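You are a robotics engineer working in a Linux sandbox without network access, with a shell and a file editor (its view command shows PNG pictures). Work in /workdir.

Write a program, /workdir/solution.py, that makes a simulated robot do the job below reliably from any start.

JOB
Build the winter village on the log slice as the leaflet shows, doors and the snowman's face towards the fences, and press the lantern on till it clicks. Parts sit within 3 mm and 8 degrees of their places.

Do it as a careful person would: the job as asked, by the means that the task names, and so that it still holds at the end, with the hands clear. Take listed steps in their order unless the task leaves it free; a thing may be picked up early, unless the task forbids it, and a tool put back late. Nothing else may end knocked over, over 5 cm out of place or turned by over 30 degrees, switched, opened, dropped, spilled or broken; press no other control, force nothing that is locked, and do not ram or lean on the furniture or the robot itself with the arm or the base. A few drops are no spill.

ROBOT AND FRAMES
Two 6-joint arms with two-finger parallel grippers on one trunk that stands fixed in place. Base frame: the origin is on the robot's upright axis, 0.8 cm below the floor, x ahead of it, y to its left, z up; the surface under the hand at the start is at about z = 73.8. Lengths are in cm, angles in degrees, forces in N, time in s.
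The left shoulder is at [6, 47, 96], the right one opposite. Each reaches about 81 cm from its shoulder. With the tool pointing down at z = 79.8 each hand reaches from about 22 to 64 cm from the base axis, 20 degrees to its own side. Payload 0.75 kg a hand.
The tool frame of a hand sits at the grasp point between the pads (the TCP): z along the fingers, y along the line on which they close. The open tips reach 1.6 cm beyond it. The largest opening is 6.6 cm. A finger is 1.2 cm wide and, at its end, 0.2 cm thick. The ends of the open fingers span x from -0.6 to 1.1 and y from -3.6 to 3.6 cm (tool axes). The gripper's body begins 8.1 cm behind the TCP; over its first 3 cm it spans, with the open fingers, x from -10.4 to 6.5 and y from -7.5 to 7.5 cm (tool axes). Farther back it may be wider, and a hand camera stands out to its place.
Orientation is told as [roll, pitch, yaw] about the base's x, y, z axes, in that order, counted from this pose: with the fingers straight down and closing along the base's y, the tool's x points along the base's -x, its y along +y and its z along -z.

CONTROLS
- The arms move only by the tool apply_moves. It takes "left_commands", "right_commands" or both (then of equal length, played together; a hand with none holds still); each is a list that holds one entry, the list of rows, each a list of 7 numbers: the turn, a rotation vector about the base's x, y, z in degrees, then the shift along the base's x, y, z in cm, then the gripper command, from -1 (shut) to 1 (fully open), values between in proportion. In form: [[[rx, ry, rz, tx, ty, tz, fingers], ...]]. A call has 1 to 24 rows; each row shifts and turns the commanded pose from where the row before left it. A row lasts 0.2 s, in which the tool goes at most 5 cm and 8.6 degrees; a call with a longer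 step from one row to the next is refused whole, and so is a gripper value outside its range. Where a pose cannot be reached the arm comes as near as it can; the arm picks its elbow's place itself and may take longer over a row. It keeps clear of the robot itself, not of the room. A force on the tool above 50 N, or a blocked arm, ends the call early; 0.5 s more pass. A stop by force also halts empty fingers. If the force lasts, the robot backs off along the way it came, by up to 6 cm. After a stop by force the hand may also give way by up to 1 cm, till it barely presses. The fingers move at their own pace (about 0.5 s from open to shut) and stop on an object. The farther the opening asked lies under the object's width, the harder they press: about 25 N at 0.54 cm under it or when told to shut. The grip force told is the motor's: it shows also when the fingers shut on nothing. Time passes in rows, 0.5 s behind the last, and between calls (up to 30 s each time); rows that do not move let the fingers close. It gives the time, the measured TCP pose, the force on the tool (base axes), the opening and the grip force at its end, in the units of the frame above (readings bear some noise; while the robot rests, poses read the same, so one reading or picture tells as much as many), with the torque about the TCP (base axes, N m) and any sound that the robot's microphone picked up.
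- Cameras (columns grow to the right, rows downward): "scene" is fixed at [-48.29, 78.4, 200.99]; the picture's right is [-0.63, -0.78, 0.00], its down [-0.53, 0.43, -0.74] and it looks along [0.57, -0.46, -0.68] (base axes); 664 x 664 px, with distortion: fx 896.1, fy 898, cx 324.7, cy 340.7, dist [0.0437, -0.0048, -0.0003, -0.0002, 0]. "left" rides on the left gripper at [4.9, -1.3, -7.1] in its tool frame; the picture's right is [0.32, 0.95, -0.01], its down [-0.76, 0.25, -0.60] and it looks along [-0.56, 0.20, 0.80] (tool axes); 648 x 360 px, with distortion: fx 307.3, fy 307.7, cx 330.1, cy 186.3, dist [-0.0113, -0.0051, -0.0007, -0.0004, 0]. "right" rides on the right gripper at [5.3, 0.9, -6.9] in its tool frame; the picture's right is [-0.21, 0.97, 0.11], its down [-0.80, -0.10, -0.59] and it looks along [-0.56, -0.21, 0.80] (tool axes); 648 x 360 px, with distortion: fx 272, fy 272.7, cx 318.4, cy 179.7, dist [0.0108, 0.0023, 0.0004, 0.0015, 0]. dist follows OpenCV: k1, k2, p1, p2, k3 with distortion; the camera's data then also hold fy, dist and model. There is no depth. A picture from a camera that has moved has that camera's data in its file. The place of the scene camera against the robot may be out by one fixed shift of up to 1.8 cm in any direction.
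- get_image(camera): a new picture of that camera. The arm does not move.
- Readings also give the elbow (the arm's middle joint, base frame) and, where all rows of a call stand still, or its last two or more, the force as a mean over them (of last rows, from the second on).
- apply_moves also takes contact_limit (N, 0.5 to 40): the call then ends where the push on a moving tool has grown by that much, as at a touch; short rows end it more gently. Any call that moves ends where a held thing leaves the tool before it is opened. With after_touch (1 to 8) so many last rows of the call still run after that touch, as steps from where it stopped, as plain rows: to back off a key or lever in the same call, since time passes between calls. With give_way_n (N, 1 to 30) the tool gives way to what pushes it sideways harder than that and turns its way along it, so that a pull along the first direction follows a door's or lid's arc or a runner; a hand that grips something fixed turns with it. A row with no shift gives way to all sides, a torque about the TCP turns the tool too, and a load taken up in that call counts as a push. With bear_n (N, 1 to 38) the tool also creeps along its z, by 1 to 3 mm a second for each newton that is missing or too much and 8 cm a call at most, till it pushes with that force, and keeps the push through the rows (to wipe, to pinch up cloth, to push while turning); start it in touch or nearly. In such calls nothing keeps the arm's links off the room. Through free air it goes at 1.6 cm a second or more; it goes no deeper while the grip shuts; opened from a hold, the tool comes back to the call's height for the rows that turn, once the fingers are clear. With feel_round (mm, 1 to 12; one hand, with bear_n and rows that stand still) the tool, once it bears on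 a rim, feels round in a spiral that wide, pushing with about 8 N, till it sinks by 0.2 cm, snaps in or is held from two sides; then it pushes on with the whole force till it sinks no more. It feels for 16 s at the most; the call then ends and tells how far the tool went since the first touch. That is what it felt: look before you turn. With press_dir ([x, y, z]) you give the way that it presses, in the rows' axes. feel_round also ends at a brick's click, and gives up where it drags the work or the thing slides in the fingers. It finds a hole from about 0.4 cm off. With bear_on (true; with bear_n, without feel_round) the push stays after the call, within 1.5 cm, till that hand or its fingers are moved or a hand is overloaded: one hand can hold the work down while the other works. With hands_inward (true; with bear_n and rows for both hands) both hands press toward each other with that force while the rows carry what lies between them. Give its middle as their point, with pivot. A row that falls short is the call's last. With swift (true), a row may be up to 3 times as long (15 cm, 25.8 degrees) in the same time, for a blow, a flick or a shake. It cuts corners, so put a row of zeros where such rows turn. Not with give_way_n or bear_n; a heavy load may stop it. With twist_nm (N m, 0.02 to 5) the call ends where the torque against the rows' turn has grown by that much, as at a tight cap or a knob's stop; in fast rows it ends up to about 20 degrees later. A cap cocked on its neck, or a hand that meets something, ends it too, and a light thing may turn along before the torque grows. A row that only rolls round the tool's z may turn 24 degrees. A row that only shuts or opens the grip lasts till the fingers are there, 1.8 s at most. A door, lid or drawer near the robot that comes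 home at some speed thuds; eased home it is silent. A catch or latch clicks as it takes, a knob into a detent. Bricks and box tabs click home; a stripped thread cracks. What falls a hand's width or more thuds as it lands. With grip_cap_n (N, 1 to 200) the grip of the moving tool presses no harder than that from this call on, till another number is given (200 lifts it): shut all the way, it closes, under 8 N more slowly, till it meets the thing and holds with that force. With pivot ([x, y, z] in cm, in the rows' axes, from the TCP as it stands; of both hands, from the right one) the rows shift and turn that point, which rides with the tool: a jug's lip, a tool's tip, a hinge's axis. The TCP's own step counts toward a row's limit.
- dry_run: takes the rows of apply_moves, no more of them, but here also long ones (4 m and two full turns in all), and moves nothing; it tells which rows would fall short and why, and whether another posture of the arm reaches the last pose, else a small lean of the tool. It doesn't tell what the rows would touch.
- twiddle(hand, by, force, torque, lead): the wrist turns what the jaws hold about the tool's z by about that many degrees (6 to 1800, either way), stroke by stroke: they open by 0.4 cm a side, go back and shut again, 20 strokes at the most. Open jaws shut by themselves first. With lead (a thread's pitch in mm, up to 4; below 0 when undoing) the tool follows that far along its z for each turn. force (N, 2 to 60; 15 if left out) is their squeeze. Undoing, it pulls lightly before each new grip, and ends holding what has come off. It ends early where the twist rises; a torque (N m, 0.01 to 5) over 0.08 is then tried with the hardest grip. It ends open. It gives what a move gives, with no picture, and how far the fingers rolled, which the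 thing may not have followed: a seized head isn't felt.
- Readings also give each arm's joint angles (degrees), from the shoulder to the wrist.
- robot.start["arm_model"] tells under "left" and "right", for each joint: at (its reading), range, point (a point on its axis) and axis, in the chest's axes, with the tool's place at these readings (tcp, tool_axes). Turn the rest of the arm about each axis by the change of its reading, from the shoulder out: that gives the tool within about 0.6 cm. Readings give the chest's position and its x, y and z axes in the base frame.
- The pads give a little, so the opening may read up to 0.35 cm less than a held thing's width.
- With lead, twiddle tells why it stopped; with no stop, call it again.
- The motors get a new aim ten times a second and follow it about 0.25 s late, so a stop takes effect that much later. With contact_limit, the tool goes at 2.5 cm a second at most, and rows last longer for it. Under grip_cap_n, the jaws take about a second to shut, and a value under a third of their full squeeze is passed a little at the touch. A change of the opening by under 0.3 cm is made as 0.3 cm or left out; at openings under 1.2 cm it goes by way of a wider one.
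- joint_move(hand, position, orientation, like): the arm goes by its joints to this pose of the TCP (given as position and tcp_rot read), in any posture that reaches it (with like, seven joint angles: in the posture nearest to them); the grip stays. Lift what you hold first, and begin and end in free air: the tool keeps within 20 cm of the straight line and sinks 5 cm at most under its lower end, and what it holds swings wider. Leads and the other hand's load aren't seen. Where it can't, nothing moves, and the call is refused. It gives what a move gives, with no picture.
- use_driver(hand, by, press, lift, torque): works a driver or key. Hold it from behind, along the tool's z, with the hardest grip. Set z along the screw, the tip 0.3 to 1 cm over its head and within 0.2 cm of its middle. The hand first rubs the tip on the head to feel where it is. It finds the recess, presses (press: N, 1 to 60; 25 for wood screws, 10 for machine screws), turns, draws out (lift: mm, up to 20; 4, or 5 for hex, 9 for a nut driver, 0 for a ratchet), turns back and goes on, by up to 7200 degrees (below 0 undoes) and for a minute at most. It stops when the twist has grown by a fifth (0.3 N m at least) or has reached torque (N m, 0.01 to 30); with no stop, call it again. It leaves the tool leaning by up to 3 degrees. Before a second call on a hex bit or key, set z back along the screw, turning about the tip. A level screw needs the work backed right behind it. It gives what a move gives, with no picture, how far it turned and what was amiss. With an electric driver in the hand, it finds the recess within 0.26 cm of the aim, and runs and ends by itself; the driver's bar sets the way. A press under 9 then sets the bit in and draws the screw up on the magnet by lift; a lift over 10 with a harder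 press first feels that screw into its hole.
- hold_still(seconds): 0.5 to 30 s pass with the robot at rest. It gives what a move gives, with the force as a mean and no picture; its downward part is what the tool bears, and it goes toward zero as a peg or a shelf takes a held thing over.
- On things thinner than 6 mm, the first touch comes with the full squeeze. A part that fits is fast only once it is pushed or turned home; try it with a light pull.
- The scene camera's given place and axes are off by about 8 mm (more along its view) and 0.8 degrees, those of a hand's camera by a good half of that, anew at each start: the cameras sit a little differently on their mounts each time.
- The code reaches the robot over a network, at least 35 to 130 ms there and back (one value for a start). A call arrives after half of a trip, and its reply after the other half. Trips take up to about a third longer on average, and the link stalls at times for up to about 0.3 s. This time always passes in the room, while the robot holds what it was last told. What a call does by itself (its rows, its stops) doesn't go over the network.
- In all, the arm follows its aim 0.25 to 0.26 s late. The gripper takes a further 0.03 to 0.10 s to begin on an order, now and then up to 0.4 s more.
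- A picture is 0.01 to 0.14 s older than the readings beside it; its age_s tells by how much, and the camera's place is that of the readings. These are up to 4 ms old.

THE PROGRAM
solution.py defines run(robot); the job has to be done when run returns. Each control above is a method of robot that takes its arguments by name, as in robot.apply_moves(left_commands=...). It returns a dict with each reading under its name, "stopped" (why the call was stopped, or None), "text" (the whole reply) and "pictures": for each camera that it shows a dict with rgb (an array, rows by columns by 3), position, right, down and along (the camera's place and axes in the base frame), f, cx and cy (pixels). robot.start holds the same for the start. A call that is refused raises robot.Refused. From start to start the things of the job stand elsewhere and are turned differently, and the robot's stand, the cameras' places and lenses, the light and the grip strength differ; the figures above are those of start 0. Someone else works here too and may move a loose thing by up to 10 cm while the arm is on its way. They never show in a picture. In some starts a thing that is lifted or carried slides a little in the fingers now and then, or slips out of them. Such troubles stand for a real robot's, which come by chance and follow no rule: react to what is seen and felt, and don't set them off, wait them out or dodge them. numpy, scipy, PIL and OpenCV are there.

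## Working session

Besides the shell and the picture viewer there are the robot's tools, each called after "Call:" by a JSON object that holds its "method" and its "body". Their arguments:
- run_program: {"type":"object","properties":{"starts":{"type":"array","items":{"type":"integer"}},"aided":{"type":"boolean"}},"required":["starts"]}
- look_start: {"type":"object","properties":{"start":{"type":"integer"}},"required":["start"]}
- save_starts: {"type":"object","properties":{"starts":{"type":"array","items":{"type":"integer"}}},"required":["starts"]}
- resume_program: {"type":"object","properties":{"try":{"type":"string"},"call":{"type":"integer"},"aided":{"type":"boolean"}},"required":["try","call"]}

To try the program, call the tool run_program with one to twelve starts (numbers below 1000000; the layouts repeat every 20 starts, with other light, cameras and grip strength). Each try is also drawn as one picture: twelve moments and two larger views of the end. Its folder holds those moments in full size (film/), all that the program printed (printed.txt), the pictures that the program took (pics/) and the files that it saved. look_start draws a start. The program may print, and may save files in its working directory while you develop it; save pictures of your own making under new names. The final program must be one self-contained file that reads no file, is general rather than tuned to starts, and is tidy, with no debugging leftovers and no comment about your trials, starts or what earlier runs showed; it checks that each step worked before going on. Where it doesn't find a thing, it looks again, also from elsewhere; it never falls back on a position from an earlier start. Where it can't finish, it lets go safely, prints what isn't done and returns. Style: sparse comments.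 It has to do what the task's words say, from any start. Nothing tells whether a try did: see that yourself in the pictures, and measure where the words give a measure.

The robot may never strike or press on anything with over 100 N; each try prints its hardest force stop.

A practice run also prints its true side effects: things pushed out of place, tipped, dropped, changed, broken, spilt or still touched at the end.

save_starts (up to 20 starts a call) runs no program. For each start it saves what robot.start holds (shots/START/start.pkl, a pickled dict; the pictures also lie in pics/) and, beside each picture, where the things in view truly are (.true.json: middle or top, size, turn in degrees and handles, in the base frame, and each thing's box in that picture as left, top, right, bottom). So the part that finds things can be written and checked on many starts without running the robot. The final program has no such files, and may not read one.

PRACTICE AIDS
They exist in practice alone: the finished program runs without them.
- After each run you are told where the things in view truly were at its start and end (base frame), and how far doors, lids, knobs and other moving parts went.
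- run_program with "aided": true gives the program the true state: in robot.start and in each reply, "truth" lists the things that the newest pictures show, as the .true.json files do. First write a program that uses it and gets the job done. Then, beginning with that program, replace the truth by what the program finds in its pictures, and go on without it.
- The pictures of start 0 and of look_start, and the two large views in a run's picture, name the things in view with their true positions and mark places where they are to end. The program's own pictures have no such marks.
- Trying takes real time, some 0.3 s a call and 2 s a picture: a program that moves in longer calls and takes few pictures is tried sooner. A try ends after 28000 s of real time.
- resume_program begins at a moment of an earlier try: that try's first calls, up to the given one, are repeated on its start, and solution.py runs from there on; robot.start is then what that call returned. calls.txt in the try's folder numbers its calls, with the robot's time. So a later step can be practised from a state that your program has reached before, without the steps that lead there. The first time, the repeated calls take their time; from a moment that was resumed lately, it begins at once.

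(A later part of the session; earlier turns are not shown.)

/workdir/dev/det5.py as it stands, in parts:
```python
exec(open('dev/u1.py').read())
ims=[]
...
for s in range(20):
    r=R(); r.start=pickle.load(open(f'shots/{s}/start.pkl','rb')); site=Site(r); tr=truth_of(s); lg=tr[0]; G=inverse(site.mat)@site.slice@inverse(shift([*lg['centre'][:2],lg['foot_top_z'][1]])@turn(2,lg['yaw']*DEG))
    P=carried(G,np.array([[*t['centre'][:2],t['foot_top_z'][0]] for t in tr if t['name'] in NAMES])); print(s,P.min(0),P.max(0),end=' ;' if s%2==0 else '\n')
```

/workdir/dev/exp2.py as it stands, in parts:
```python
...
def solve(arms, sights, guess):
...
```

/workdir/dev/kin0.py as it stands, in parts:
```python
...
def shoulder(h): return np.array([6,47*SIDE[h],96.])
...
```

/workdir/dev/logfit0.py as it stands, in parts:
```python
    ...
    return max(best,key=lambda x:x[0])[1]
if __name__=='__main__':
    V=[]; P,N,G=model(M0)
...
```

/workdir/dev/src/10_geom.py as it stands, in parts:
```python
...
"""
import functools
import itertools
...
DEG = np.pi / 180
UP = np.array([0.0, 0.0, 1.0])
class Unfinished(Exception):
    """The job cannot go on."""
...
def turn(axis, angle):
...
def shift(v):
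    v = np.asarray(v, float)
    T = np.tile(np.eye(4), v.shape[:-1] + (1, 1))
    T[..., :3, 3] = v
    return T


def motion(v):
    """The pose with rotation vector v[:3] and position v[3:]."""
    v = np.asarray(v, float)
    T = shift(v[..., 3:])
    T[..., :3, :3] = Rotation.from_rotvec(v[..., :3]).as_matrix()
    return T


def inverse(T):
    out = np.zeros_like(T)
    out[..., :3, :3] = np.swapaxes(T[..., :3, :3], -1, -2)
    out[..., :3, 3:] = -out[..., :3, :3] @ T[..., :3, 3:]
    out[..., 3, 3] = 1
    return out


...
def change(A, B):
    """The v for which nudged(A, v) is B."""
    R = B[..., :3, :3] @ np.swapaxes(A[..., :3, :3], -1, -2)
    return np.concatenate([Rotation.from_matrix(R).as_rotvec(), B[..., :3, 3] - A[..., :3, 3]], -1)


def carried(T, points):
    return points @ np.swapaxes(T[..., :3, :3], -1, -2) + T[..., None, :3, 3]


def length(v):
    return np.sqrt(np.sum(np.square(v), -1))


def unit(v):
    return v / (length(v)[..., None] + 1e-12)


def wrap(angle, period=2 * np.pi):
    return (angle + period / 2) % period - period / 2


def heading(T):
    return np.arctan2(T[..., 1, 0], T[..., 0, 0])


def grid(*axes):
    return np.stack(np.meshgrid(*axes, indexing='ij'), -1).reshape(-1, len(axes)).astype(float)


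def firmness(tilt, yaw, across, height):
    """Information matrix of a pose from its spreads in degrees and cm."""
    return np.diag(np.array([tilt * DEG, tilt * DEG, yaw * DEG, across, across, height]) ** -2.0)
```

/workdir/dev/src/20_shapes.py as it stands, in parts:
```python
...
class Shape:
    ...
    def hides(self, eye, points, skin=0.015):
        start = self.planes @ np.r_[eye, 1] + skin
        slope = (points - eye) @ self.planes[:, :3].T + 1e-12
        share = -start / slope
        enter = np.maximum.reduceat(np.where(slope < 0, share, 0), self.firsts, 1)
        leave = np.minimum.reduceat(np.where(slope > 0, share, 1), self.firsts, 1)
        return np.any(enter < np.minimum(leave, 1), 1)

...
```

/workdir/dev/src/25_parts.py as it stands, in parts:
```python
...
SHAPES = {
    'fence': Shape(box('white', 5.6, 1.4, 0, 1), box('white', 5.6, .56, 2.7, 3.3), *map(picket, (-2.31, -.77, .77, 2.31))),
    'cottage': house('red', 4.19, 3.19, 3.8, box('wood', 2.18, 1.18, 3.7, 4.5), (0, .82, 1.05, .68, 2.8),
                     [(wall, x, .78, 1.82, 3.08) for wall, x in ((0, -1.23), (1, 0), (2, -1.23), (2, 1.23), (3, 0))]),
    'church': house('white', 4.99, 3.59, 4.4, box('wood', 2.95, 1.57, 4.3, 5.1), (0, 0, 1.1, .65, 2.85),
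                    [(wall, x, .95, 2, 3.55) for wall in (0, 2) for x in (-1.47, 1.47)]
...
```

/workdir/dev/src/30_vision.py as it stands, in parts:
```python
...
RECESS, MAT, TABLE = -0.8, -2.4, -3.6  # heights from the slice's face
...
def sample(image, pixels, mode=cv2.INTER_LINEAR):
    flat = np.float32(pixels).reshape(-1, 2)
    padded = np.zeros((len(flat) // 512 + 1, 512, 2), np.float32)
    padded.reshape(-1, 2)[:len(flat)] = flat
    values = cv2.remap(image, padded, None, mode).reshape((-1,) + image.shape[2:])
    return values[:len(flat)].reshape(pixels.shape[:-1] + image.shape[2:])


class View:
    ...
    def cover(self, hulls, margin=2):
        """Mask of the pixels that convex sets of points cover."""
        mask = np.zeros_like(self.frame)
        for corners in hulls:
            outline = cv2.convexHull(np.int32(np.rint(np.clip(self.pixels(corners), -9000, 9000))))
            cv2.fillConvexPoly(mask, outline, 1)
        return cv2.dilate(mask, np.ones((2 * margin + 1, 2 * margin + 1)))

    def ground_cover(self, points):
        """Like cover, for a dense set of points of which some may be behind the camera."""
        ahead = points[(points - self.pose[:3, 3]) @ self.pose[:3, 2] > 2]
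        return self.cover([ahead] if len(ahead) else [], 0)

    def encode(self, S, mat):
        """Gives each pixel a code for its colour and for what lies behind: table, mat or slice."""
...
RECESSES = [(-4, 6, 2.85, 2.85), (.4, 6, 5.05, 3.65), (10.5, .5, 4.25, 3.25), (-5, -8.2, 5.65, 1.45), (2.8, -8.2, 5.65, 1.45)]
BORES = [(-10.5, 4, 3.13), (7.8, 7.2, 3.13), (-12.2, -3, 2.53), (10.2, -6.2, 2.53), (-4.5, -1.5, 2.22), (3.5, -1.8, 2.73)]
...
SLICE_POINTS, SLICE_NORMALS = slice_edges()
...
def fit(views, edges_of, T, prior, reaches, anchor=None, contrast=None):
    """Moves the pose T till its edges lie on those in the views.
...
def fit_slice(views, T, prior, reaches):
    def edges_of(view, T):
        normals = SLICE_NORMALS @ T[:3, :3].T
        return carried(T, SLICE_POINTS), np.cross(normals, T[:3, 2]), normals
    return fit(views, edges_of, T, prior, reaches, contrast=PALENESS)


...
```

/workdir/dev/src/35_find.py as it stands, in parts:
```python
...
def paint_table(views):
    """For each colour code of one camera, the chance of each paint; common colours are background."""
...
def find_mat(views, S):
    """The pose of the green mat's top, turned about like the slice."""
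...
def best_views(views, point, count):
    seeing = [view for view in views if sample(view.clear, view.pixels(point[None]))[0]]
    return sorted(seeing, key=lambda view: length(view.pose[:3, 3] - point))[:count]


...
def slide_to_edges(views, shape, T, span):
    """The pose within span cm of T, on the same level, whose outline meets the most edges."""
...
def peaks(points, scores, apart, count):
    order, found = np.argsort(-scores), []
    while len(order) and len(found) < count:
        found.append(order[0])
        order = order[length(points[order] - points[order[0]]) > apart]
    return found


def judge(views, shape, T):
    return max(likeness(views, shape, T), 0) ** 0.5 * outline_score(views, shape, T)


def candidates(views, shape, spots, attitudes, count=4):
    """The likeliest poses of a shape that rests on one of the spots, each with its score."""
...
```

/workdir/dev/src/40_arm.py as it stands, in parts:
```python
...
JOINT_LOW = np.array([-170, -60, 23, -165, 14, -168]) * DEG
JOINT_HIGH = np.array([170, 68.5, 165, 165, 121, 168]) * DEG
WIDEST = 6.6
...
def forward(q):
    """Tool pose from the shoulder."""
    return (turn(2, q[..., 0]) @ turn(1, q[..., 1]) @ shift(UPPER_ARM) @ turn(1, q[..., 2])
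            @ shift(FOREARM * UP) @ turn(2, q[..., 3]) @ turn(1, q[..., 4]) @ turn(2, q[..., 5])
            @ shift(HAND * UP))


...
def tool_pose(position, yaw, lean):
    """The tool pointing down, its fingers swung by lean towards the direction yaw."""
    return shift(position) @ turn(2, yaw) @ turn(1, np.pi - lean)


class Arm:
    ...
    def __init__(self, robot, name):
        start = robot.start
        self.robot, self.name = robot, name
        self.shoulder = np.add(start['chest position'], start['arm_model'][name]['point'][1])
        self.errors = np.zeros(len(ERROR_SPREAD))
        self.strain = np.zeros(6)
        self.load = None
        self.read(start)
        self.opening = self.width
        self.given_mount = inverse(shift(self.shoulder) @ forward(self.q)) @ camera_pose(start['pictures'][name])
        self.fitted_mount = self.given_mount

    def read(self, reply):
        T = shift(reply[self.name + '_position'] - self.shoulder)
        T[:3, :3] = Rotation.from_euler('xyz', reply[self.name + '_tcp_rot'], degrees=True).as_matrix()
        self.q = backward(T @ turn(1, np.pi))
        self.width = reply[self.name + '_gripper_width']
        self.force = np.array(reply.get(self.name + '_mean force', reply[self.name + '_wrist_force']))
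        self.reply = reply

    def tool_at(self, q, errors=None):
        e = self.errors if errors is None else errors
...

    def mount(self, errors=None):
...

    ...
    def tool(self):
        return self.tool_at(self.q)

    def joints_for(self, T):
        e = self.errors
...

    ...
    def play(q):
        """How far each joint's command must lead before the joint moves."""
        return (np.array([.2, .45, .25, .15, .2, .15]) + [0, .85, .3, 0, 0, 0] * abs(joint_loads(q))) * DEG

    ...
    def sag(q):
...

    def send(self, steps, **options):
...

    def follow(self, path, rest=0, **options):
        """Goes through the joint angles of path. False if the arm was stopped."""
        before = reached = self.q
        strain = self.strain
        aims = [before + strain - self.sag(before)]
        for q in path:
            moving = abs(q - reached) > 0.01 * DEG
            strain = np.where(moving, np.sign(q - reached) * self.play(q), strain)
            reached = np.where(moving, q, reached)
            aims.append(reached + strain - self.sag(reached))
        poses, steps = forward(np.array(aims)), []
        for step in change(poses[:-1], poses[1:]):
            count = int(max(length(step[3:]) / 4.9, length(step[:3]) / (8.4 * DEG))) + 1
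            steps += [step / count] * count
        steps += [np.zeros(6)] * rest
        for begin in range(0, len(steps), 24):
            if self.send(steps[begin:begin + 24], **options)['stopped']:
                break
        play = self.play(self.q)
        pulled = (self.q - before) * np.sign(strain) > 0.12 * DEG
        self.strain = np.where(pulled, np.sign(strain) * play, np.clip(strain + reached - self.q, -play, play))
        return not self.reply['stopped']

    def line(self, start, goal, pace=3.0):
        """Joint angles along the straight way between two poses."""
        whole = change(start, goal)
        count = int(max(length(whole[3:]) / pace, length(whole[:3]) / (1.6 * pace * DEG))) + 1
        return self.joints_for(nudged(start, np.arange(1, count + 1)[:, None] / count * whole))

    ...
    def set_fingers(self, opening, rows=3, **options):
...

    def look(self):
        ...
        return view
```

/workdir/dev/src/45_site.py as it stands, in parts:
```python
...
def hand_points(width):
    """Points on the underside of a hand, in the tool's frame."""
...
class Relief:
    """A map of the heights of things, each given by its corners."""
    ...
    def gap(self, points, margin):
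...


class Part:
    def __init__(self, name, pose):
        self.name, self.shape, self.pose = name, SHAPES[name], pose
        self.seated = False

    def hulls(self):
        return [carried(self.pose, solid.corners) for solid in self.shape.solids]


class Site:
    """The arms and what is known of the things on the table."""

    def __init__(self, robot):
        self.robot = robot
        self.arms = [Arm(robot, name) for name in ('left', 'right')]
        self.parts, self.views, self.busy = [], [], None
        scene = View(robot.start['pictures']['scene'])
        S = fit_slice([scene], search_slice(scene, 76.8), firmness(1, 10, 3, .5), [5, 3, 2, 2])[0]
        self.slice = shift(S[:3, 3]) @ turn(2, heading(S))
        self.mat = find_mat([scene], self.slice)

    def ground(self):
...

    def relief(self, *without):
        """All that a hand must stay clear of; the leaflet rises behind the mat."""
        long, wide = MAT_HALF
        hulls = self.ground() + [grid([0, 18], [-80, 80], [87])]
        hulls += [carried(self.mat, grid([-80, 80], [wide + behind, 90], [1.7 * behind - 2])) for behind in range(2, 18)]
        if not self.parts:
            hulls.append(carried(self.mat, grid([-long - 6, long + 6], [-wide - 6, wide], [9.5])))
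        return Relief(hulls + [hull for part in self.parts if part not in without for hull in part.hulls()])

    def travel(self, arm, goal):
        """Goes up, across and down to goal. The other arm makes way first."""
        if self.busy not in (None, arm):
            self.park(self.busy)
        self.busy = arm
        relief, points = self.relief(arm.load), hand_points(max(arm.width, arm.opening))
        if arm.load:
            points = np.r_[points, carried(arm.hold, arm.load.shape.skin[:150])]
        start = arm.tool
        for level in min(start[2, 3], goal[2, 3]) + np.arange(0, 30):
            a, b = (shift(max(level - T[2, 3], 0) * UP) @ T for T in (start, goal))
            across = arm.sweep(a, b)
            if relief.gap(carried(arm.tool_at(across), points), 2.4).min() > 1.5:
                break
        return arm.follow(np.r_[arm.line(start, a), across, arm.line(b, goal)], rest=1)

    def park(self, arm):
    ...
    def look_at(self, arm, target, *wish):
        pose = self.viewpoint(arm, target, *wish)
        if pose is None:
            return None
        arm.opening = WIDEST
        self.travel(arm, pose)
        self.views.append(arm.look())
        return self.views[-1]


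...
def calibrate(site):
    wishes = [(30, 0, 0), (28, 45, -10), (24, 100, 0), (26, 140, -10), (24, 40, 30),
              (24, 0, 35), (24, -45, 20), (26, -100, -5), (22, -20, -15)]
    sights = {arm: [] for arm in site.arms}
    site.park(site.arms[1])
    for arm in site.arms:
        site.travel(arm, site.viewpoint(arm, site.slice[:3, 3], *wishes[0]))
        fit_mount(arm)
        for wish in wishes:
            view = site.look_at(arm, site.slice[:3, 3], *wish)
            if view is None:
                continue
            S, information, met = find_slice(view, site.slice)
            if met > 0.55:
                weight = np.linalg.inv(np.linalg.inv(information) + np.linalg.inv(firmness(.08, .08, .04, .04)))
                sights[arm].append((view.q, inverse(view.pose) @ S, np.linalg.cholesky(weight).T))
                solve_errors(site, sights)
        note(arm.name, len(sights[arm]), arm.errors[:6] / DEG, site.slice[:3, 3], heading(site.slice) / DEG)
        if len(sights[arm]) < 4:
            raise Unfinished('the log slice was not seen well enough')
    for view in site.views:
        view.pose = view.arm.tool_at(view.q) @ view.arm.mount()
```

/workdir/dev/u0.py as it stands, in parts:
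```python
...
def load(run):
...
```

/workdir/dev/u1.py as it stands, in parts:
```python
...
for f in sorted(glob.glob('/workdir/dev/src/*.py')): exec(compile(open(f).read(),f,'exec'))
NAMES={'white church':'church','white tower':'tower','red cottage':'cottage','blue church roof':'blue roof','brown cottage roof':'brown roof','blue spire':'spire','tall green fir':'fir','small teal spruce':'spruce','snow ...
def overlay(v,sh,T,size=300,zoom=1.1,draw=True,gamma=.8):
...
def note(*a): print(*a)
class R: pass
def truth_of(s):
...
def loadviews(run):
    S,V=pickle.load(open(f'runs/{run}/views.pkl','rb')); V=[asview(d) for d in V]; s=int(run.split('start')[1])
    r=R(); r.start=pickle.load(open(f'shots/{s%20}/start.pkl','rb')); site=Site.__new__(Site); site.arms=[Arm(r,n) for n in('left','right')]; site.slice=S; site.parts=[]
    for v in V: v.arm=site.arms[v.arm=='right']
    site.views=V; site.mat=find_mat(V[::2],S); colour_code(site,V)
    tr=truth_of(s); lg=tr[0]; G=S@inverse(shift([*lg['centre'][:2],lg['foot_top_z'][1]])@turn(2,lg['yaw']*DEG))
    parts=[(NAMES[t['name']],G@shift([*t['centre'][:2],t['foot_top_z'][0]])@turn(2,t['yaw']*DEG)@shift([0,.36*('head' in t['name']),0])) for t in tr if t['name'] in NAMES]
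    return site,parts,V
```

```bash
cd /workdir && python3 - <<'E'
s=open('dev/src/40_arm.py').read()
s=s.replace("(np.array([.2, .45, .25, .15, .2, .15]) + [0, .85, .3, 0, 0, 0]","(np.array([.14, .55, .2, .1, .12, .1]) + [0, .82, .2, 0, 0, 0]")
s=s.replace('''    def follow(self, path, rest=0, **options):
        """Goes through the joint angles of path. False if the arm was stopped."""''','''    def follow(self, path, rest=0, touching=False, **options):
        """Goes through the joint angles of path. False if the arm was stopped."""''')
s=s.replace("moving = abs(q - reached) > 0.01 * DEG","moving = abs(q - reached) > 0.02 * DEG + 0.1 * self.play(q) * ((q - reached) * strain < 0)")
s=s.replace('''        play = self.play(self.q)
        pulled = (self.q - before) * np.sign(strain) > 0.12 * DEG
        self.strain = np.where(pulled, np.sign(strain) * play, np.clip(strain + reached - self.q, -play, play))
        return not self.reply['stopped']
''','''        self.strain = strain + reached - self.q
        if self.reply['stopped']:
            self.strain = self.sag(self.q)
        elif not touching:
            play = self.play(self.q)
            pulled = (self.q - before) * np.sign(strain) > 0.12 * DEG
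            self.strain = np.where(pulled, np.sign(strain) * play, np.clip(self.strain, -play, play))
        return not self.reply['stopped']

    def go(self, *goals, pace=2.5, **options):
        """Goes straight through nearby poses."""
        legs = [self.line(a, b, pace) for a, b in zip((self.tool, *goals), goals)]
        return self.follow(np.concatenate(legs), **options)
''')
s=s.replace("        self.load = None\n","        self.load = self.hold = None\n")
open('dev/src/40_arm.py','w').write(s)

s=open('dev/src/30_vision.py').read()
s=s.replace('''    def ground_cover(''','''    def without(self, hulls):
        """The same view with the pixels of some things left out."""
        view = copy.copy(self)
        ahead = [hull for hull in hulls if np.all((hull - self.pose[:3, 3]) @ self.pose[:3, 2] > 0.3)]
        view.clear = self.clear & ~self.cover(ahead, 3)
        return view

    def from_tool(self):
        """The same view with its pose in the tool's frame."""
        view = copy.copy(self)
        view.pose = inverse(self.tool) @ self.pose
        return view

    def ground_cover(''')
open('dev/src/30_vision.py','w').write(s)
s=open('dev/src/10_geom.py').read()
s=s.replace("import functools","import copy\nimport functools")
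s=s.replace('''def motion(v):''','''def raised(T, height):
    return shift(height * UP) @ T


def motion(v):''')
open('dev/src/10_geom.py','w').write(s)

s=open('dev/src/45_site.py').read()
a=s.index('class Part:'); b=s.index('class Site:')
s=s[:a]+'''ROUND = 24
LEANS = np.arange(-175, 181, 5) * DEG
TIP = np.array([0.43, 0, 1.6])


class Kind:
    """How a sort of part is recognised, held and joined.

    turns: how often its outline repeats round its axis; joint: size and depth of what fits together;
    grips: (yaw, height of the fingertips, width there, width to clear, cost); mark: the door or nose,
    as two points on it, the distance to its surroundings and the colours that set it off.
    """

    def __init__(self, turns, joint, grips, mark=None, sure=0.24):
        self.turns = turn(2, np.arange(turns) * 2 * np.pi / turns)
        self.round = turns == ROUND
        self.joint, self.depth, self.mark, self.sure = np.array(joint[:2]), joint[2], mark, sure
        yaws, heights, self.widths, self.spans, self.costs = np.transpose(grips)
        self.grasps = (self.turns[:, None, None] @ tool_pose(heights[:, None, None] * UP, yaws[:, None] * DEG, LEANS)
                       @ shift(-TIP))


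def door(x, y):
    return [x, y, .9], [x, y, 1.7], .85, [-1, 0, 0]


KINDS = {
    'cottage': Kind(2, (4.2, 3.2, .8), [(0, 2.2, 3.2, 3.2, 0), (90, 2.2, 4.2, 4.2, .3)], door(.82, -1.62)),
    'blue roof': Kind(2, (3, 1.6, .7), [(0, .4, 4.4, 4.4, .5), (90, .8, 5.6, 5.6, .5)]),
    'brown roof': Kind(2, (2.2, 1.2, .7), [(0, .4, 4, 4, 1.5), (90, .8, 4.8, 4.8, 0)]),
    'spire': Kind(ROUND, (1, 1, .7), [(0, .45, 2.9, 2.9, 0)]),
    'tower': Kind(4, (2.8, 2.8, .8), [(0, 4, 2.8, 2.8, 0), (0, 6.3, 2.8, 2.8, 1)], door(0, -1.42)),
    'church': Kind(2, (5, 3.6, .8), [(0, 2.4, 3.6, 3.6, 0), (90, 2.4, 5, 5, .5)], door(0, -1.82)),
    'snowman body': Kind(ROUND, (2.6, 2.6, .8), [(0, 1.8, 3.5, 3.5, 0)]),
    'snowman head': Kind(ROUND, (.8, .8, .7), [(0, .9, 2.5, 2.5, 0)], ([0, -1.35, 1.45], [0, -1.7, 1.45], .55, [1, 0, -1])),
    'fence': Kind(2, (5.6, 1.4, .8), [(0, 2.4, .6, 1.4, 0), (90, 2.7, 5.6, 5.6, 2)]),
    'spruce': Kind(ROUND, (2.4, 2.4, .8), [(0, 1.6, 2.4, 3.1, 0)], sure=0.14),
    'fir': Kind(ROUND, (3, 3, .8), [(0, 1.6, 3.3, 4, 0)], sure=0.14),
    'lamp post': Kind(ROUND, (2.1, 2.1, .8), [(0, 2.6, 1.2, 1.6, 0)], sure=0.17),
    'lantern': Kind(ROUND, (.6, .6, .78), [(0, .6, 1.6, 1.9, 0)]),
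    'hat': Kind(ROUND, (.6, .6, .59), [(0, .8, 1.6, 1.8, 0)]),
}


class Part:
    def __init__(self, name, pose):
        self.name, self.shape, self.kind, self.pose = name, SHAPES[name], KINDS[name], pose

    @property
    def middle(self):
        return carried(self.pose, self.shape.middle[None])[0]

    @property
    def top(self):
        return carried(self.pose, self.shape.corners)[:, 2].max()

    def hulls(self):
        return [carried(self.pose, solid.corners) for solid in self.shape.solids]


class Place:
    """Where a part belongs: on the slice or on the part in another place.

    side is the way along the slice's x on which a neighbour stands close.
    """

    def __init__(self, name, offset, base=None, side=0):
        self.name, self.offset, self.base, self.side, self.part = name, shift(offset), base, side, None

    def pose(self, S):
        if self.base is None:
            return S @ self.offset
        T = self.base.pose(S) @ self.offset
        if self.base.part:
            T[:2, 3] = (self.base.part.pose @ self.offset)[:2, 3]
        return T


def leaflet():
    """The places in the leaflet's order."""
    tower, church, cottage, *fences = ([x, y, RECESS] for x, y, _, _ in RECESSES)
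    *trees, post, body = ([x, y, RECESS] for x, y, _ in BORES)
    cottage, church, tower = Place('cottage', cottage), Place('church', church, side=-1), Place('tower', tower, side=1)
    body, post = Place('snowman body', body), Place('lamp post', post)
    head = Place('snowman head', 4 * UP, body)
    return [*(Place('fence', spot) for spot in fences), cottage, church, tower,
            Place('brown roof', 3.8 * UP, cottage), Place('blue roof', 4.4 * UP, church, side=-1), Place('spire', 8.5 * UP, tower),
            body, head, Place('hat', 2.48 * UP, head), post, Place('lantern', 5.82 * UP, post),
            *(Place(name, spot) for name, spot in zip(['fir', 'fir', 'spruce', 'spruce'], trees))]


'''+s[b:]
s=s.replace("        self.parts, self.views, self.busy = [], [], None","        self.places, self.parts, self.views, self.busy = leaflet(), [], [], None")
s=s.replace("a, b = (shift(max(level - T[2, 3], 0) * UP) @ T for T","a, b = (raised(T, max(level - T[2, 3], 0)) for T")
s=s.replace('''    def travel(self''','''    def hiding(self, view, part):
        """The view without the things that stand before a part."""
        eye = view.pose[:3, 3]
        return view.without([hull for other in self.parts if other is not part for hull in other.hulls()
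                             if length(hull.mean(0) - eye) < length(part.middle - eye)])

    def move_slice(self, S):
        for part in self.parts:
            on_it = length(carried(inverse(self.slice), part.middle[None])[0, :2] / [16.5, 12]) < 1
            if on_it and all(part is not arm.load for arm in self.arms):
                part.pose = S @ inverse(self.slice) @ part.pose
        self.slice = S

    def track_slice(self, views):
        """Follows small shifts of the slice. Gives the share of its edges met."""
        views = [view.without([hull for part in self.parts for hull in part.hulls()]) for view in views]
        level = shift([*self.slice[:2, 3], self.mat[2, 3] - MAT]) @ turn(2, heading(self.slice))
        S, _, met = max((fit_slice(views, level, firmness(.1, 1, .2, .06), reaches)
                         for reaches in ([4, 3, 2, 2], [12, 8, 5, 3, 2, 2])), key=lambda found: found[2])
        note('   slice %.2f' % met, change(self.slice, S) / ([DEG] * 3 + [.1] * 3))
        if met > 0.45:
            self.move_slice(S)
        return met

    def travel(self''')
s=s.replace('''        self.views.append(arm.look())
        return self.views[-1]
''','''        return arm.look()
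''').replace("self.places, self.parts, self.views, self.busy = leaflet(), [], [], None","self.places, self.parts, self.busy = leaflet(), [], None")
s=s.replace('''    for view in site.views:
        view.pose = view.arm.tool_at(view.q) @ view.arm.mount()
''','')
s=s.replace("        if not self.parts:\n","        if len(self.parts) < len(self.places):\n")
open('dev/src/45_site.py','w').write(s)
E
cat > dev/src/50_survey.py <<'E'


# ---------------------------------------------------------------- looking for parts

@functools.cache
def rests(name):
    """The attitudes in which a part can lie on a level spot, upright first, each at many headings."""
    shape, kind = SHAPES[name], KINDS[name]
    planes = ConvexHull(shape.corners).equations
    centre = shape.skin[:, 2].mean() * UP
    heights = -planes @ np.r_[centre, 1]
    feet = centre + heights[:, None] * planes[:, :3]
    steady = np.max(feet @ planes[:, :3].T + planes[:, 3], 1) < 1e-3
    alike = np.eye(4)[None] if kind.round and kind.mark else kind.turns
    downs, found = [-UP, UP], [turn(2, np.arange(0, 360 / len(kind.turns), 22.5) * DEG)]
    if name == 'hat':
        found.append(raised(turn(0, np.pi), shape.high[2])[None])
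    for index in sorted(np.flatnonzero(steady), key=heights.__getitem__):
        down = planes[index, :3]
        if np.max(carried(alike, down[None]) @ np.transpose(downs)) < 0.9:
            downs.append(down)
            tipped = motion([*unit(np.cross(down, -UP)) * np.arccos(-down[2]), 0, 0, heights[index]]) @ shift(-centre)
            found.append(turn(2, np.arange(0, 360, 22.5) * DEG) @ tipped)
    return found


def colour_code(site, views):
    for view in views:
        view.encode(site.slice, site.mat)
        view.tables = view.arm.tables
    return views


def look_over_mat(site):
    views = []
    for arm in site.arms[::-1]:
        side = -np.sign(arm.shoulder[1])
        for x, y, *wish in [(27, 8, 24, -110, 0), (27, -8, 22, -120, 10), (31, -10, 22, -45, 20), (27, 8, 22, -45, 20),
                            (27, 0, 28, 0, -15), (27, 8, 22, 30, 20), (27, -8, 22, 30, 20), (14, -11, 22, 45, -15),
                            (14, -11, 22, 130, 5), (31, -10, 22, 120, 10), (27, 8, 24, 110, 0)]:
            views.append(site.look_at(arm, carried(site.mat, np.array([[side * x, y, 2]]))[0], *wish))
    return colour_code(site, [view for view in views if view])


def look_around(site, target, wishes):
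    """Views of a spot from the arm that is at work, or else from the nearer one."""
    arm = min(site.arms, key=lambda arm: length(target - arm.shoulder) - 12 * (arm is site.busy))
    return colour_code(site, [view for view in (site.look_at(arm, target, *wish) for wish in wishes) if view])


def face_front(site, part, views):
    """Turns a part's pose to where its door or nose is seen. False if that is not clear."""
    if not part.kind.mark:
        return True
    first, last, aside, colours = part.kind.mark
    points = np.linspace(first, last, 5) + np.array([0, -aside, aside])[:, None, None] * [1, 0, 0]
    totals, counts = np.full(len(part.kind.turns), 0.4), np.full(len(part.kind.turns), 2.0)
    for view in (site.hiding(view, part) for view in views):
        for index, T in enumerate(part.pose @ part.kind.turns):
            eye = carried(inverse(T), view.pose[None, :3, 3])[0]
            pixels = view.pixels(carried(T, points))
            seen = sample(view.clear, pixels).all(0) & ~part.shape.hides(eye, points[0])
            seen &= length(pixels[1] - pixels[2]) > 6
            if part.kind.round or unit(eye - first)[1] < -0.2:
                tone = np.log(sample(view.smooth, pixels) + 15) @ colours
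                totals[index] += np.clip(tone[0] - tone[1:].max(0), -0.1, 0.7)[seen].sum()
                counts[index] += seen.sum()
    scores = totals / counts
    best = part.kind.turns[scores.argmax()]
    part.pose = part.pose @ best
    lead = scores.max() - scores[abs(wrap(heading(part.kind.turns) - heading(best))) > 40 * DEG].max()
    note('   front', part.name, 'lead', lead, scores.max())
    return lead > 0.15


def likeliest(site, name, views, spots, lying):
    """The best pose of a part on one of the spots, and its score against a sure one."""
    others = Relief([hull for part in site.parts for hull in part.hulls()])
    spots = spots[others.height(spots, 0.8) == 0]
    spots[:, 2] = Relief(site.ground()).height(spots)
    found = [(0, None)]
    for attitudes in rests(name)[:None if lying else 1]:
        found += candidates(views, SHAPES[name], spots, attitudes)
    if name == 'lamp post':
        found += candidates(views, SHAPES[name], spots + RECESS * UP, rests(name)[0])
    score, T = max(found, key=lambda candidate: candidate[0])
    return T, score / KINDS[name].sure


ALL_ROUND = [(17, -110, 5), (17, -40, 20), (20, 0, -15), (17, 40, 20), (17, 115, 5)]


def search_near(site, name, middle, span):
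    """Looks closely round a spot. Gives the part if it is there."""
    views = look_around(site, middle, [(distance + span / 2, yaw, lean) for distance, yaw, lean in ALL_ROUND])
    if not views:
        return None
    steps = np.arange(-span, span, 0.7)
    T, score = likeliest(site, name, views, middle + grid(steps, steps, [0]), True)
    note('  search', name, span, score, T is not None and (T[:3, 3], T[2, 2]))
    if score < 0.4:
        return None
    part = Part(name, T)
    if span > 4 and (score < 1 or length(part.middle - middle) > 8 or T[2, 2] < 0.9 or not face_front(site, part, views)):
        return search_near(site, name, part.middle, 4)
    face_front(site, part, views)
    part.pose = fit(views, part.shape.edges, part.pose, firmness(.3 if T[2, 2] > .9 else 5, 10, .3, .1), [3, 2, 2])[0]
    return part if score > 0.7 else None


def search_mat(site, name, views):
    """Finds a part anywhere on or beside the mat."""
    spots = carried(site.mat, grid(np.arange(-48, 48, .7), np.arange(-24, 20, .7), [0]))
    for lying in (False, True, True):
        T, score = likeliest(site, name, views, spots, lying)
        note('  found', name, score, T is not None and T[:3, 3])
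        if T is None:
            continue
        part = Part(name, T)
        if score > 1 and not lying and face_front(site, part, best_views(views, part.middle, 12)):
            return part
        spots = spots[length(spots[:, :2] - part.middle[:2]) > 3]
        part = search_near(site, name, part.middle, 4)
        if part:
            return part
    return None


def survey(site):
    views = look_over_mat(site)
    site.mat = find_mat(views[::2], site.slice)
    colour_code(site, views)
    for arm in site.arms:
        arm.tables[None] = paint_table([view for view in views if view.arm is arm])
    for name in sorted((place.name for place in site.places), key=list(KINDS).index):
        part = search_mat(site, name, views) or search_mat(site, name, look_over_mat(site))
        if part:
            site.parts.append(part)


def track(site, part, views, prior):
    """Fits a part near its known pose. False if it is not there."""
    views = [site.hiding(view, part) for view in views]
    starts = [part.pose, slide_to_edges(views, part.shape, part.pose, 0.4)]
    T, _, met = max((fit(views, part.shape.edges, start, prior, [5, 3, 2, 2], part.pose) for start in starts),
                    key=lambda found: found[2])
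    score = judge(views[-1:], part.shape, T) / part.kind.sure
    note('   track', part.name, 'met %.2f score %.2f' % (met, score), change(part.pose, T) / ([DEG] * 3 + [.1] * 3))
    if score > 0.5:
        part.pose = T
    return score > 0.5


def find_again(site, part):
    """Looks for a part that is not where it was, in ever wider circles."""
    site.parts.remove(part)
    middle = np.r_[part.middle[:2], site.slice[2, 3]]
    found = search_near(site, part.name, middle, 16) or search_mat(site, part.name, look_over_mat(site))
    if found is None:
        raise Unfinished(f'the {part.name} cannot be found')
    part.pose = found.pose
    site.parts.append(part)
E
cat > dev/src/55_plan.py <<'E'


# ---------------------------------------------------------------- planning

@functools.cache
def own_costs(name):
    """Cost of each grasp of a part as such; the hand must not meet the part anywhere else."""
    shape, kind = SHAPES[name], KINDS[name]
    costs = np.zeros(kind.grasps.shape[:3]) + kind.costs[:, None]
    for grip, width in enumerate(kind.widths):
        points = hand_points(width)
        distance = shape.distance(carried(kind.grasps[0, grip], points)) - np.where(points[:, 2] < -5, 0.4, -0.15)
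        costs[:, grip, distance.min(-1) < 0] = 0 if name == 'snowman head' else np.inf
    if name == 'snowman head':
        beside_nose = abs(kind.turns[:, 0, 0])
        costs += np.where(beside_nose > 0.75, np.inf, 2 * beside_nose ** 2)[:, None, None]
    return costs


def grasp_costs(arm, relief, name, pose):
    """Cost of each grasp by which an arm might hold a part at a pose: by turn, grip and lean."""
    kind = KINDS[name]
    tools = pose @ kind.grasps
    slant = np.arccos(np.clip(-tools[..., 2, 2], -1, 1))
    costs = own_costs(name) + (slant / (22 * DEG)) ** 2 + np.maximum(tools[..., 2, 0], 0)
    costs[(slant > 72 * DEG) | (abs(tools[..., 2, 1]) > 0.16)] = np.inf
    for grip, span in enumerate(kind.spans):
        usable = np.isfinite(costs[:, grip])
        T = tools[:, grip][usable]
        usable[usable] = arm.reaches(T) & arm.reaches(raised(T, 7))
        costs[:, grip][~usable] = np.inf
        T = tools[:, grip][usable]
        points = carried(T, hand_points(min(span + 1.4, WIDEST)))
        sight = carried(T, np.linspace(TIP, arm.mount()[:3, 3], 9)[2:])
        q = arm.joints_for(T)
        tight = np.maximum(1 - np.minimum(q - JOINT_LOW, JOINT_HIGH - q) / (20 * DEG), 0)
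        costs[:, grip][usable] += (np.where(relief.gap(points, 0.2) < 0.03, np.inf, 0) + 3 * (relief.gap(points, 0.6) < 0.03)
                                   + (relief.gap(points, 1.4) < 0.03) + 2 * (relief.gap(sight, 0.6) < 0) + 2 * np.sum(tight ** 2, 1))
    return costs


def entry(arm, place, pose, attempt=0):
    """The way in which a part slides into its place, and the tilt that lowers its leading corner."""
    kind = KINDS[place.name]
    way = unit((pose[:3, 3] - arm.shoulder) @ pose[:3, :2])
    if kind.round:
        way = turn(2, 0.5 + 2 * attempt)[:2, :2] @ way
        tilt = way * 4 * DEG * (place.base is None)
    else:
        way = np.sign(way) * [(1, 1), (1, 1), (1, -1), (-1, 1)][attempt % 4]
        way[0] = place.side or way[0]
        tilt = way * np.clip(0.15 / kind.joint, 3 * DEG, 6 * DEG)
    return np.r_[way, 0], np.array([-tilt[1], tilt[0], 0])


def place_costs(arm, relief, place, S):
    pose = place.pose(S)
    tilted = pose @ motion([*entry(arm, place, pose)[1], 0, 0, KINDS[place.name].depth])
    return np.maximum(grasp_costs(arm, relief, place.name, pose), grasp_costs(arm, relief, place.name, tilted))


def free_spots(site, relief, part, place):
    """Level spots, clear of other things, on the way from a part to its place."""
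    spots = carried(site.mat, grid(np.arange(-35, 35.1, 0.5), np.arange(-13, 13.1, 0.5), [0]))
    spots[:, 2] = Relief(site.ground()).height(spots)
    edges = Relief(list(carried(site.slice, SLICE_POINTS)[:, None]) + [site.post_hole])
    room = np.sum([relief.height(spots, margin) < spots[:, 2] + 0.1 for margin in (3.8, 5, 6.4)], 0)
    free = (room > 0) & (edges.height(spots, 2.2) == 0)
    detour = length(spots - part.middle) + length(spots - place.pose(site.slice)[:3, 3]) - 8 * room
    return spots[free][peaks(spots[free], -detour[free], 7, 7)]


Move = collections.namedtuple('Move', 'cost arm grasp grip turned rest')


def plan(site, part, place):
    """The first move of the cheapest way to its place; where need be, the part rests in between."""
    kind, relief = part.kind, site.relief(part)

    def costs_at(pose):
        return np.array([grasp_costs(arm, relief, part.name, pose) for arm in site.arms])

    def best_turn(costs):
        return costs if kind.mark else costs.min(-3, keepdims=True)

    start = costs_at(part.pose)
    stops, costs, onward = [None], [np.array([place_costs(arm, relief, place, site.slice) for arm in site.arms])], np.zeros(1)
    upright = part.pose[2, 2] > 0.9
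    if not upright or np.min(start + best_turn(costs[0])) > 9:
        attitudes = np.concatenate([turn(2, np.arange(0, 360 if kind.mark else 360 / len(kind.turns), 30) * DEG)]
                                   + [headings[::2] for headings in rests(part.name)[1:] if not upright])
        stops += [shift(spot) @ attitude for spot in free_spots(site, relief, part, place) for attitude in attitudes]
        costs += [costs_at(pose) for pose in stops[1:]]
        ends = best_turn(np.array(costs)).reshape(len(stops), -1)
        onward = np.r_[0, np.full(len(stops) - 1, np.inf)]
        for _ in range(3):
            onward[1:] = 5 + np.min(ends[1:] + np.min(ends + onward[:, None], 0), 1)
        onward[0] = 0 if upright else 15
    totals = start + best_turn(np.array(costs)) + onward[:, None, None, None, None]
    stop, arm, side, grip, lean = np.unravel_index(totals.argmin(), totals.shape)
    last = side if kind.mark else costs[stop][arm, :, grip, lean].argmin()
    return Move(totals.min(), site.arms[arm], kind.grasps[side, grip, lean], grip, kind.turns[last - side], stops[stop])
E
cat > dev/src/60_handle.py <<'E'


# ---------------------------------------------------------------- handling

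def withdraw(arm, part, opening):
    """Opens the fingers and lifts them clear of the part."""
    arm.set_fingers(min(opening, WIDEST))
    arm.load = None
    arm.go(raised(arm.tool, 1), raised(arm.tool, max(part.top + 3 - arm.tool[2, 3], 2)), pace=1.5)


def still_holds(arm):
    if arm.reply['stopped']:
        arm.set_fingers(0)
    arm.load.pose = arm.tool @ arm.hold
    return arm.width > 0.2


def fit_hold(arm, view):
    """Follows how the held part sits in the fingers; it may have slid or swung between them."""
    shape, view = arm.load.shape, view.from_tool()
    firm = np.diag(np.array([.6 * DEG, .6 * DEG, .8 * DEG, .03, .04, .02]) ** -2)
    loose = np.diag(np.array([2 * DEG, 10 * DEG, 2 * DEG, .3, .06, .3]) ** -2)
    hold = fit(arm.held_views[-3:] + [view], shape.edges, arm.hold, firm, [4, 3, 2], arm.first_hold)[0]
    met = fit([view], shape.edges, hold, firm, [2])[2]
    slid, _, slid_met = fit([view], shape.edges, hold, loose, [12, 8, 6, 4, 3, 2])
    note('   hold met %.2f slid %.2f' % (met, slid_met), change(arm.first_hold, hold) / ([DEG] * 3 + [.1] * 3), change(hold, slid) / ([DEG] * 3 + [.1] * 3))
    if slid_met > met + 0.12:
        note('  SLID')
        arm.first_hold, arm.held_views, hold = slid, [], slid
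    arm.held_views.append(view)
    arm.hold = hold
    arm.load.pose = arm.tool @ hold


def pick(site, part, move):
    arm, kind = move.arm, part.kind
    arm.opening = min(kind.spans[move.grip] + 1.8, WIDEST)
    grasp = move.grasp
    above = max(part.top + 3 - (part.pose @ grasp)[2, 3], 5)
    site.travel(arm, raised(part.pose @ grasp, above))
    views = []
    for height in (2, 0.05, None):
        views += colour_code(site, [arm.look()])
        before = part.pose
        if not track(site, part, views, firmness(.3, 3, .15, .05)):
            withdraw(arm, part, arm.opening)
            return False
        if kind.round:
            grasp = turn(2, -heading(inverse(before) @ part.pose)) @ grasp
        if height:
            arm.go(raised(part.pose @ grasp, height + 0.5), raised(part.pose @ grasp, height), pace=1.2, rest=1)
    miss = change(arm.tool, part.pose @ grasp)[3:]
    if length(miss) > 0.17:
        arm.go(part.pose @ grasp, rest=1)
    hold = inverse(arm.tool) @ part.pose
    arm.set_fingers(0, 4)
    note('  gripped', arm.width, 'miss', miss * 10, change(arm.tool, part.pose @ grasp)[3:] * 10)
    if abs(arm.width + 0.1 - kind.widths[move.grip]) > 0.45:
        withdraw(arm, part, kind.spans[move.grip] + 1.8)
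        return False
    # the pads centre the part and square it up
    off = change(np.eye(4), shift(-TIP) @ hold @ grasp @ shift(TIP)) * [0, 1, kind.round, 1, 0, 1]
    arm.hold = arm.first_hold = shift(TIP) @ motion(off) @ shift(-TIP) @ inverse(grasp)
    arm.load, arm.held_views = part, []
    arm.go(raised(arm.tool, 1.2), pace=0.6) and arm.go(raised(arm.tool, 2.5), pace=1.3)
    if still_holds(arm):
        fit_hold(arm, arm.look())
    return still_holds(arm)


def set_down(site, move):
    """Rests the held part on a free spot."""
    arm, pose = move.arm, move.rest @ move.turned
    site.travel(arm, raised(pose, 2.5) @ inverse(arm.hold))
    for height in (0.6, -0.1):
        if not still_holds(arm):
            return False
        fit_hold(arm, arm.look())
        arm.go(raised(pose, height) @ inverse(arm.hold), pace=0.4, rest=1, touching=height < 0)
    return still_holds(arm)


def insert(site, place, move, attempt):
    """One try at putting the held part home: a corner first, sideways to the walls, then down."""
    arm, kind = move.arm, move.arm.load.kind
    way, tilt = entry(arm, place, place.pose(site.slice), attempt)
    inset = 0.16 + 0.03 * min(attempt, 3) if tilt.any() else 0

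    def aim(height, back, tilted=1):
        near = motion([*tilted * tilt, *(kind.depth + height) * UP - back * way])
        return place.pose(site.slice) @ near @ move.turned @ inverse(arm.hold)

    def offset():
        return (inverse(place.pose(site.slice)) @ arm.tool @ arm.hold)[:3, 3] - kind.depth * UP

    if attempt == 0:
        site.travel(arm, aim(4, inset + 0.6))
    else:
        arm.go(raised(arm.tool, 1.2), aim(3, inset + 0.5), pace=1)
    views = []
    for height, back in ((1.5, 0.25), (0.5, 0.04), (None, 0)):
        if not still_holds(arm):
            return False
        views += colour_code(site, [arm.look()])
        fit_hold(arm, views[-1])
        views[-1] = views[-1].without(arm.load.hulls())
        site.track_slice(views[-2:])
        if height:
            arm.go(aim(height, inset + back), pace=0.6, rest=1)
    note('  at mouth', (offset() + inset * way) * 10, 'way', way[:2], change(aim(0, 0), arm.tool)[:3] / DEG)
    arm.go(aim(-0.1, inset), aim(-0.15, -inset), aim(-0.45, -inset), pace=0.12, rest=1, touching=True)
    note('  slid in', offset() * 10, arm.force)
    if offset()[2] > -0.25:
        circle = [aim(-0.4, -inset / 2) @ arm.hold @ motion([0, 0, 0.025 * np.sin(1.5 * a), *0.2 * turn(2, a)[:2, 0], 0]) @ inverse(arm.hold)
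                  for a in np.arange(1, 13) * np.pi / 4]
        arm.go(*circle, aim(-0.45, 0), pace=0.5, rest=1, touching=True)
        note('  wiggled', offset() * 10, arm.force)
    if offset()[2] > -0.25 or not still_holds(arm):
        return False
    arm.go(aim(-kind.depth - 0.25, 0, 0), pace=0.4, rest=1, touching=True)
    note('  down', (offset() + kind.depth * UP) * 10, arm.force)
    return still_holds(arm) and offset()[2] < 0.22 - kind.depth


def press_home(site, arm, place):
    """Presses the held lantern straight down, harder step by step, till it clicks."""
    goal = place.pose(site.slice)
    for step in range(14):
        rates = change(arm.tool @ arm.hold, arm.tool_at(arm.q + 1e-4 * np.eye(6)) @ arm.hold).T * 1e4
        miss = np.r_[np.cross((arm.tool @ arm.hold)[:3, 2], UP), goal[:2, 3] - (arm.tool @ arm.hold)[:2, 3], 0]
        push = -0.35 * rates[5] * [1, 1, 1, 1, 1, 0] / (rates[5] @ rates[5])
        arm.lean_on(push + 0.6 * np.linalg.solve(rates, miss))
        note('  press', (inverse(goal) @ arm.tool @ arm.hold)[:3, 3] * 10, miss[:2] / DEG, arm.force, arm.width)
        if 'click' in arm.reply['text'] or arm.reply['stopped']:
            break
    return 'click' in arm.reply['text']


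def sits(site, place, part):
    """Whether the part's known pose is that of its place."""
    miss = inverse(place.pose(site.slice)) @ part.pose
    period = 2 * np.pi / (1 if part.kind.mark else len(part.kind.turns))
    turned = 0 if part.kind.round and not part.kind.mark else abs(wrap(heading(miss), period))
    note('  sits', part.name, miss[:3, 3] * 10, 'tilt', np.arccos(min(miss[2, 2], 1)) / DEG, 'turned', turned / DEG)
    return length(miss[:3, 3]) < 0.22 and miss[2, 2] > np.cos(5 * DEG) and turned < 6 * DEG


def check(site, part):
    """Looks at a part that was just put down."""
    views = look_around(site, part.middle, [(17, -35, 15), (17, 45, 15)])
    site.track_slice(views)
    if not track(site, part, views, firmness(2, 5, .15, .15)):
        find_again(site, part)


def assemble(site, place):
    loose = [part for part in site.parts if part.name == place.name and all(part is not other.part for other in site.places)]
    if not loose:
        raise Unfinished(f'no {place.name} was found')
    part = min(loose, key=lambda part: length(part.middle - place.pose(site.slice)[:3, 3]))
    for _ in range(4):
        move = plan(site, part, place)
        arm = move.arm
        note('PLAN', part.name, arm.name, 'cost', move.cost, 'grip', move.grip, 'lean', np.arcsin(-move.grasp[2, 0]) / DEG, 'rest' if move.rest is not None else '')
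        if not np.isfinite(move.cost):
            raise Unfinished(f'the {part.name} cannot be brought to its place')
        done = False
        if pick(site, part, move):
            if move.rest is not None:
                done = set_down(site, move)
            for attempt in range(5 * (move.rest is None)):
                done = insert(site, place, move, attempt)
                if place.name == 'lantern' and still_holds(arm) and (inverse(place.pose(site.slice)) @ part.pose)[2, 3] < 0.55:
                    done = press_home(site, arm, place)
                if done or not still_holds(arm):
                    note(' RESULT', part.name, done, 'attempt', attempt)
                    break
        if arm.load:
            withdraw(arm, part, part.kind.spans[move.grip] + 1.2)
        if done:
            check(site, part)
        else:
            find_again(site, part)
        if sits(site, place, part):
            place.part = part
            return
    raise Unfinished(f'the {part.name} does not go into its place')


def run(robot):
    site = Site(robot)
    calibrate(site)
    survey(site)
    site.post_hole = next(part.hulls()[0] for part in site.parts if part.name == 'lamp post')
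    for place in site.places:
        try:
            if place.base is None or place.base.part:
                assemble(site, place)
        except Unfinished as reason:
            note('UNFINISHED', reason)
    site.park(site.busy)
    print('not done:', [place.name for place in site.places if not place.part])
E
python3 - <<'E'
s=open('/workdir/dev/src/40_arm.py').read()
s=s.replace("        self.load = self.hold = None\n","        self.load = self.hold = self.first_hold = None\n        self.held_views, self.tables = [], {}\n")
s=s.replace('''    def line(self''','''    def lean_on(self, more):
        """Winds the joints' commands further against what the hand bears on."""
        before = self.q
        aim = before + self.strain - self.sag(before)
        self.send([change(forward(aim), forward(aim + more)) / 2] * 2 + [np.zeros(6)] * 2)
        self.strain = self.sag(self.q) if self.reply['stopped'] else self.strain + more + before - self.q

    def line(self''')
open('/workdir/dev/src/40_arm.py','w').write(s)
E
cat > dev/t_plan.py <<'E'
exec(open('dev/u1.py').read())
def mksite(s):
    r=R(); r.start=pickle.load(open(f'shots/{s}/start.pkl','rb')); site=Site(r); tr=truth_of(s); lg=tr[0]; S=shift([*lg['centre'][:2],lg['foot_top_z'][1]])@turn(2,lg['yaw']*DEG)
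    site.mat=S@inverse(site.slice)@site.mat; site.slice=S
    site.parts=[Part(NAMES[t['name']],shift([*t['centre'][:2],t['foot_top_z'][0]])@turn(2,t['yaw']*DEG)) for t in tr if t['name'] in NAMES]
    def free(n,x,y):
        g=carried(site.mat,grid(np.arange(x-6,x+7),np.arange(y-3,y+4),[0])); rl=Relief(site.ground()+[h for p in site.parts for h in p.hulls()])
        for m in (4,3,2,1):
            ok=rl.height(g,m)<site.mat[2,3]+.1
            if ok.any(): site.parts.append(Part(n,shift(g[ok][len(g[ok])//2])@turn(2,s))); return
    if not any(p.name=='lantern' for p in site.parts): free('lantern',13,-12)
    if sum(p.name=='fence' for p in site.parts)<2: free('fence',25,-11)
    site.post_hole=next(p.hulls()[0] for p in site.parts if p.name=='lamp post')
    return site
if __name__=='__main__':
  for n in KINDS: print(n,[int(np.degrees(np.arccos(a[0][2,2]))) for a in rests(n)],end='; ')
  print()
  for s in map(int,sys.argv[1:]):
    site=mksite(s); out=[]; t0=time.time()
    for place in site.places:
        loose=[p for p in site.parts if p.name==place.name and all(p is not o.part for o in site.places)]
        if not loose: out.append('??'); continue
        part=min(loose,key=lambda p:length(p.middle-place.pose(site.slice)[:3,3])); m=plan(site,part,place)
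        if m.cost>5: out.append('%s:%s%d/%d%s=%.0f'%(place.name[-6:].replace(' ',''),m.arm.name[0].upper(),m.grip,round(np.arcsin(-m.grasp[2,0])/DEG),'*' if m.rest is not None else '',m.cost))
        part.pose=place.pose(site.slice); place.part=part
    print(s,'%.0fs'%(time.time()-t0),*out)
E
python3 dev/t_plan.py $(seq 0 19)
```

```text
Traceback (most recent call last):
  File "/workdir/dev/t_plan.py", line 1, in <module>
    exec(open('dev/u1.py').read())
    ~~~~^^^^^^^^^^^^^^^^^^^^^^^^^^
  File "<string>", line 27, in <module>
  File "/workdir/dev/src/55_plan.py", line 73, in <module>
    Move = collections.namedtuple('Move', 'cost arm grasp grip turned rest')
           ^^^^^^^^^^^
NameError: name 'collections' is not defined. Did you forget to import 'collections'?
```

```bash
cd /workdir && sed -i 's/^import copy/import collections\nimport copy/' dev/src/10_geom.py && python3 dev/t_plan.py $(seq 0 19) 2>&1 | tail -30
```

```text
cottage [0, 89, 89, 145, 145]; blue roof [0, 135, 88]; brown roof [0, 132, 88]; spire [0, 107]; tower [0, 89]; church [0, 89, 89, 145, 145]; snowman body [0, 77]; snowman head [0, 82, 82, 82, 82, 82, 82, 121, 121, 55]; fence [0, 96, 89, 130]; spruce [0, 85]; fir [0, 106]; lamp post [0, 95]; lantern [0, 86, 135]; hat [0, 180, 103]; 
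0 2s ottage:R1/20*=8 fir:R0/-30=9
1 1s eroof:L0/-20=9 spire:R0/40=7 fir:L0/-5=inf spruce:L0/30=5
2 1s nroof:R0/25=7 spire:R0/0*=7 nbody:R0/0*=7 nhead:R0/25=7 fir:R0/-35=11
3 1s ottage:R1/20*=8 spire:R0/5*=12 fir:R0/-25=8
4 1s church:L1/35=9 tower:L1/35=7 eroof:L0/-5=inf nbody:R0/-25=5 antern:L0/30=6 fir:R0/-25=8
5 2s ottage:R1/30=7 church:L0/10*=9 tower:R0/5*=9 nroof:R1/35=5 eroof:L0/-5=inf nbody:R0/0*=7 nhead:R0/30=7 fir:R0/-30=10
6 1s tower:R1/-30=7 eroof:L0/-30=9 fir:R0/15=5 spruce:L0/40=9
7 3s fence:R0/0*=7 ottage:L0/-5=inf church:L0/5*=8 nroof:R0/25=6 eroof:L0/0*=16 nbody:R0/0*=8 nhead:L0/35=8 hat:R0/35=7 fir:L0/-5=inf
8 2s fence:R1/15=8 church:L0/15*=7 tower:L0/10*=7 eroof:L0/10*=9 spire:L0/35=5
9 2s ottage:L0/-5=inf nroof:R1/-15*=16 nbody:R0/5*=7 hat:R0/35=7 fir:L0/-5=inf
10 2s ottage:R1/20*=10 tower:R0/0*=6 nroof:R1/-20=6 fir:L0/-5=inf
11 1s fir:R0/-25=8
12 2s church:L0/5*=7 tower:R0/15*=7 fir:R0/-30=10
13 1s fence:L0/25=8 ottage:R1/15*=9 tower:R1/30=6 eroof:L0/-20=7 fir:R0/-25=8 spruce:L0/0*=14
14 2s ottage:R1/30=5 church:L0/-5*=21 tower:R0/5*=20 nroof:R0/10*=13 eroof:L0/-5=inf nbody:R0/30=8 antern:L0/30=6 fir:L0/-5=inf spruce:L0/35=7
15 2s church:L1/15*=14 tower:R0/5*=13 eroof:L0/0*=20 fir:L0/-5=inf spruce:L0/-40=15
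16 2s fence:R0/-30=6 ottage:R1/20*=13 nroof:R0/30=8 nbody:R0/0*=9 nhead:R0/30=8 hat:R0/30=5 fir:L0/-5=inf
17 2s ottage:R0/-20*=9 tower:R0/0*=6 nroof:R0/-30=9 nbody:R0/0*=7 nhead:L0/-20=5 hat:L0/35=7 fir:R0/10*=13
18 1s ottage:R1/15*=10 nbody:R0/30=5 fir:L0/-5=inf
19 2s ottage:R1/10*=9 church:L0/10*=12 tower:L0/0*=11 eroof:L0/-5=inf antern:L0/30=6 fir:R0/-25=8
```

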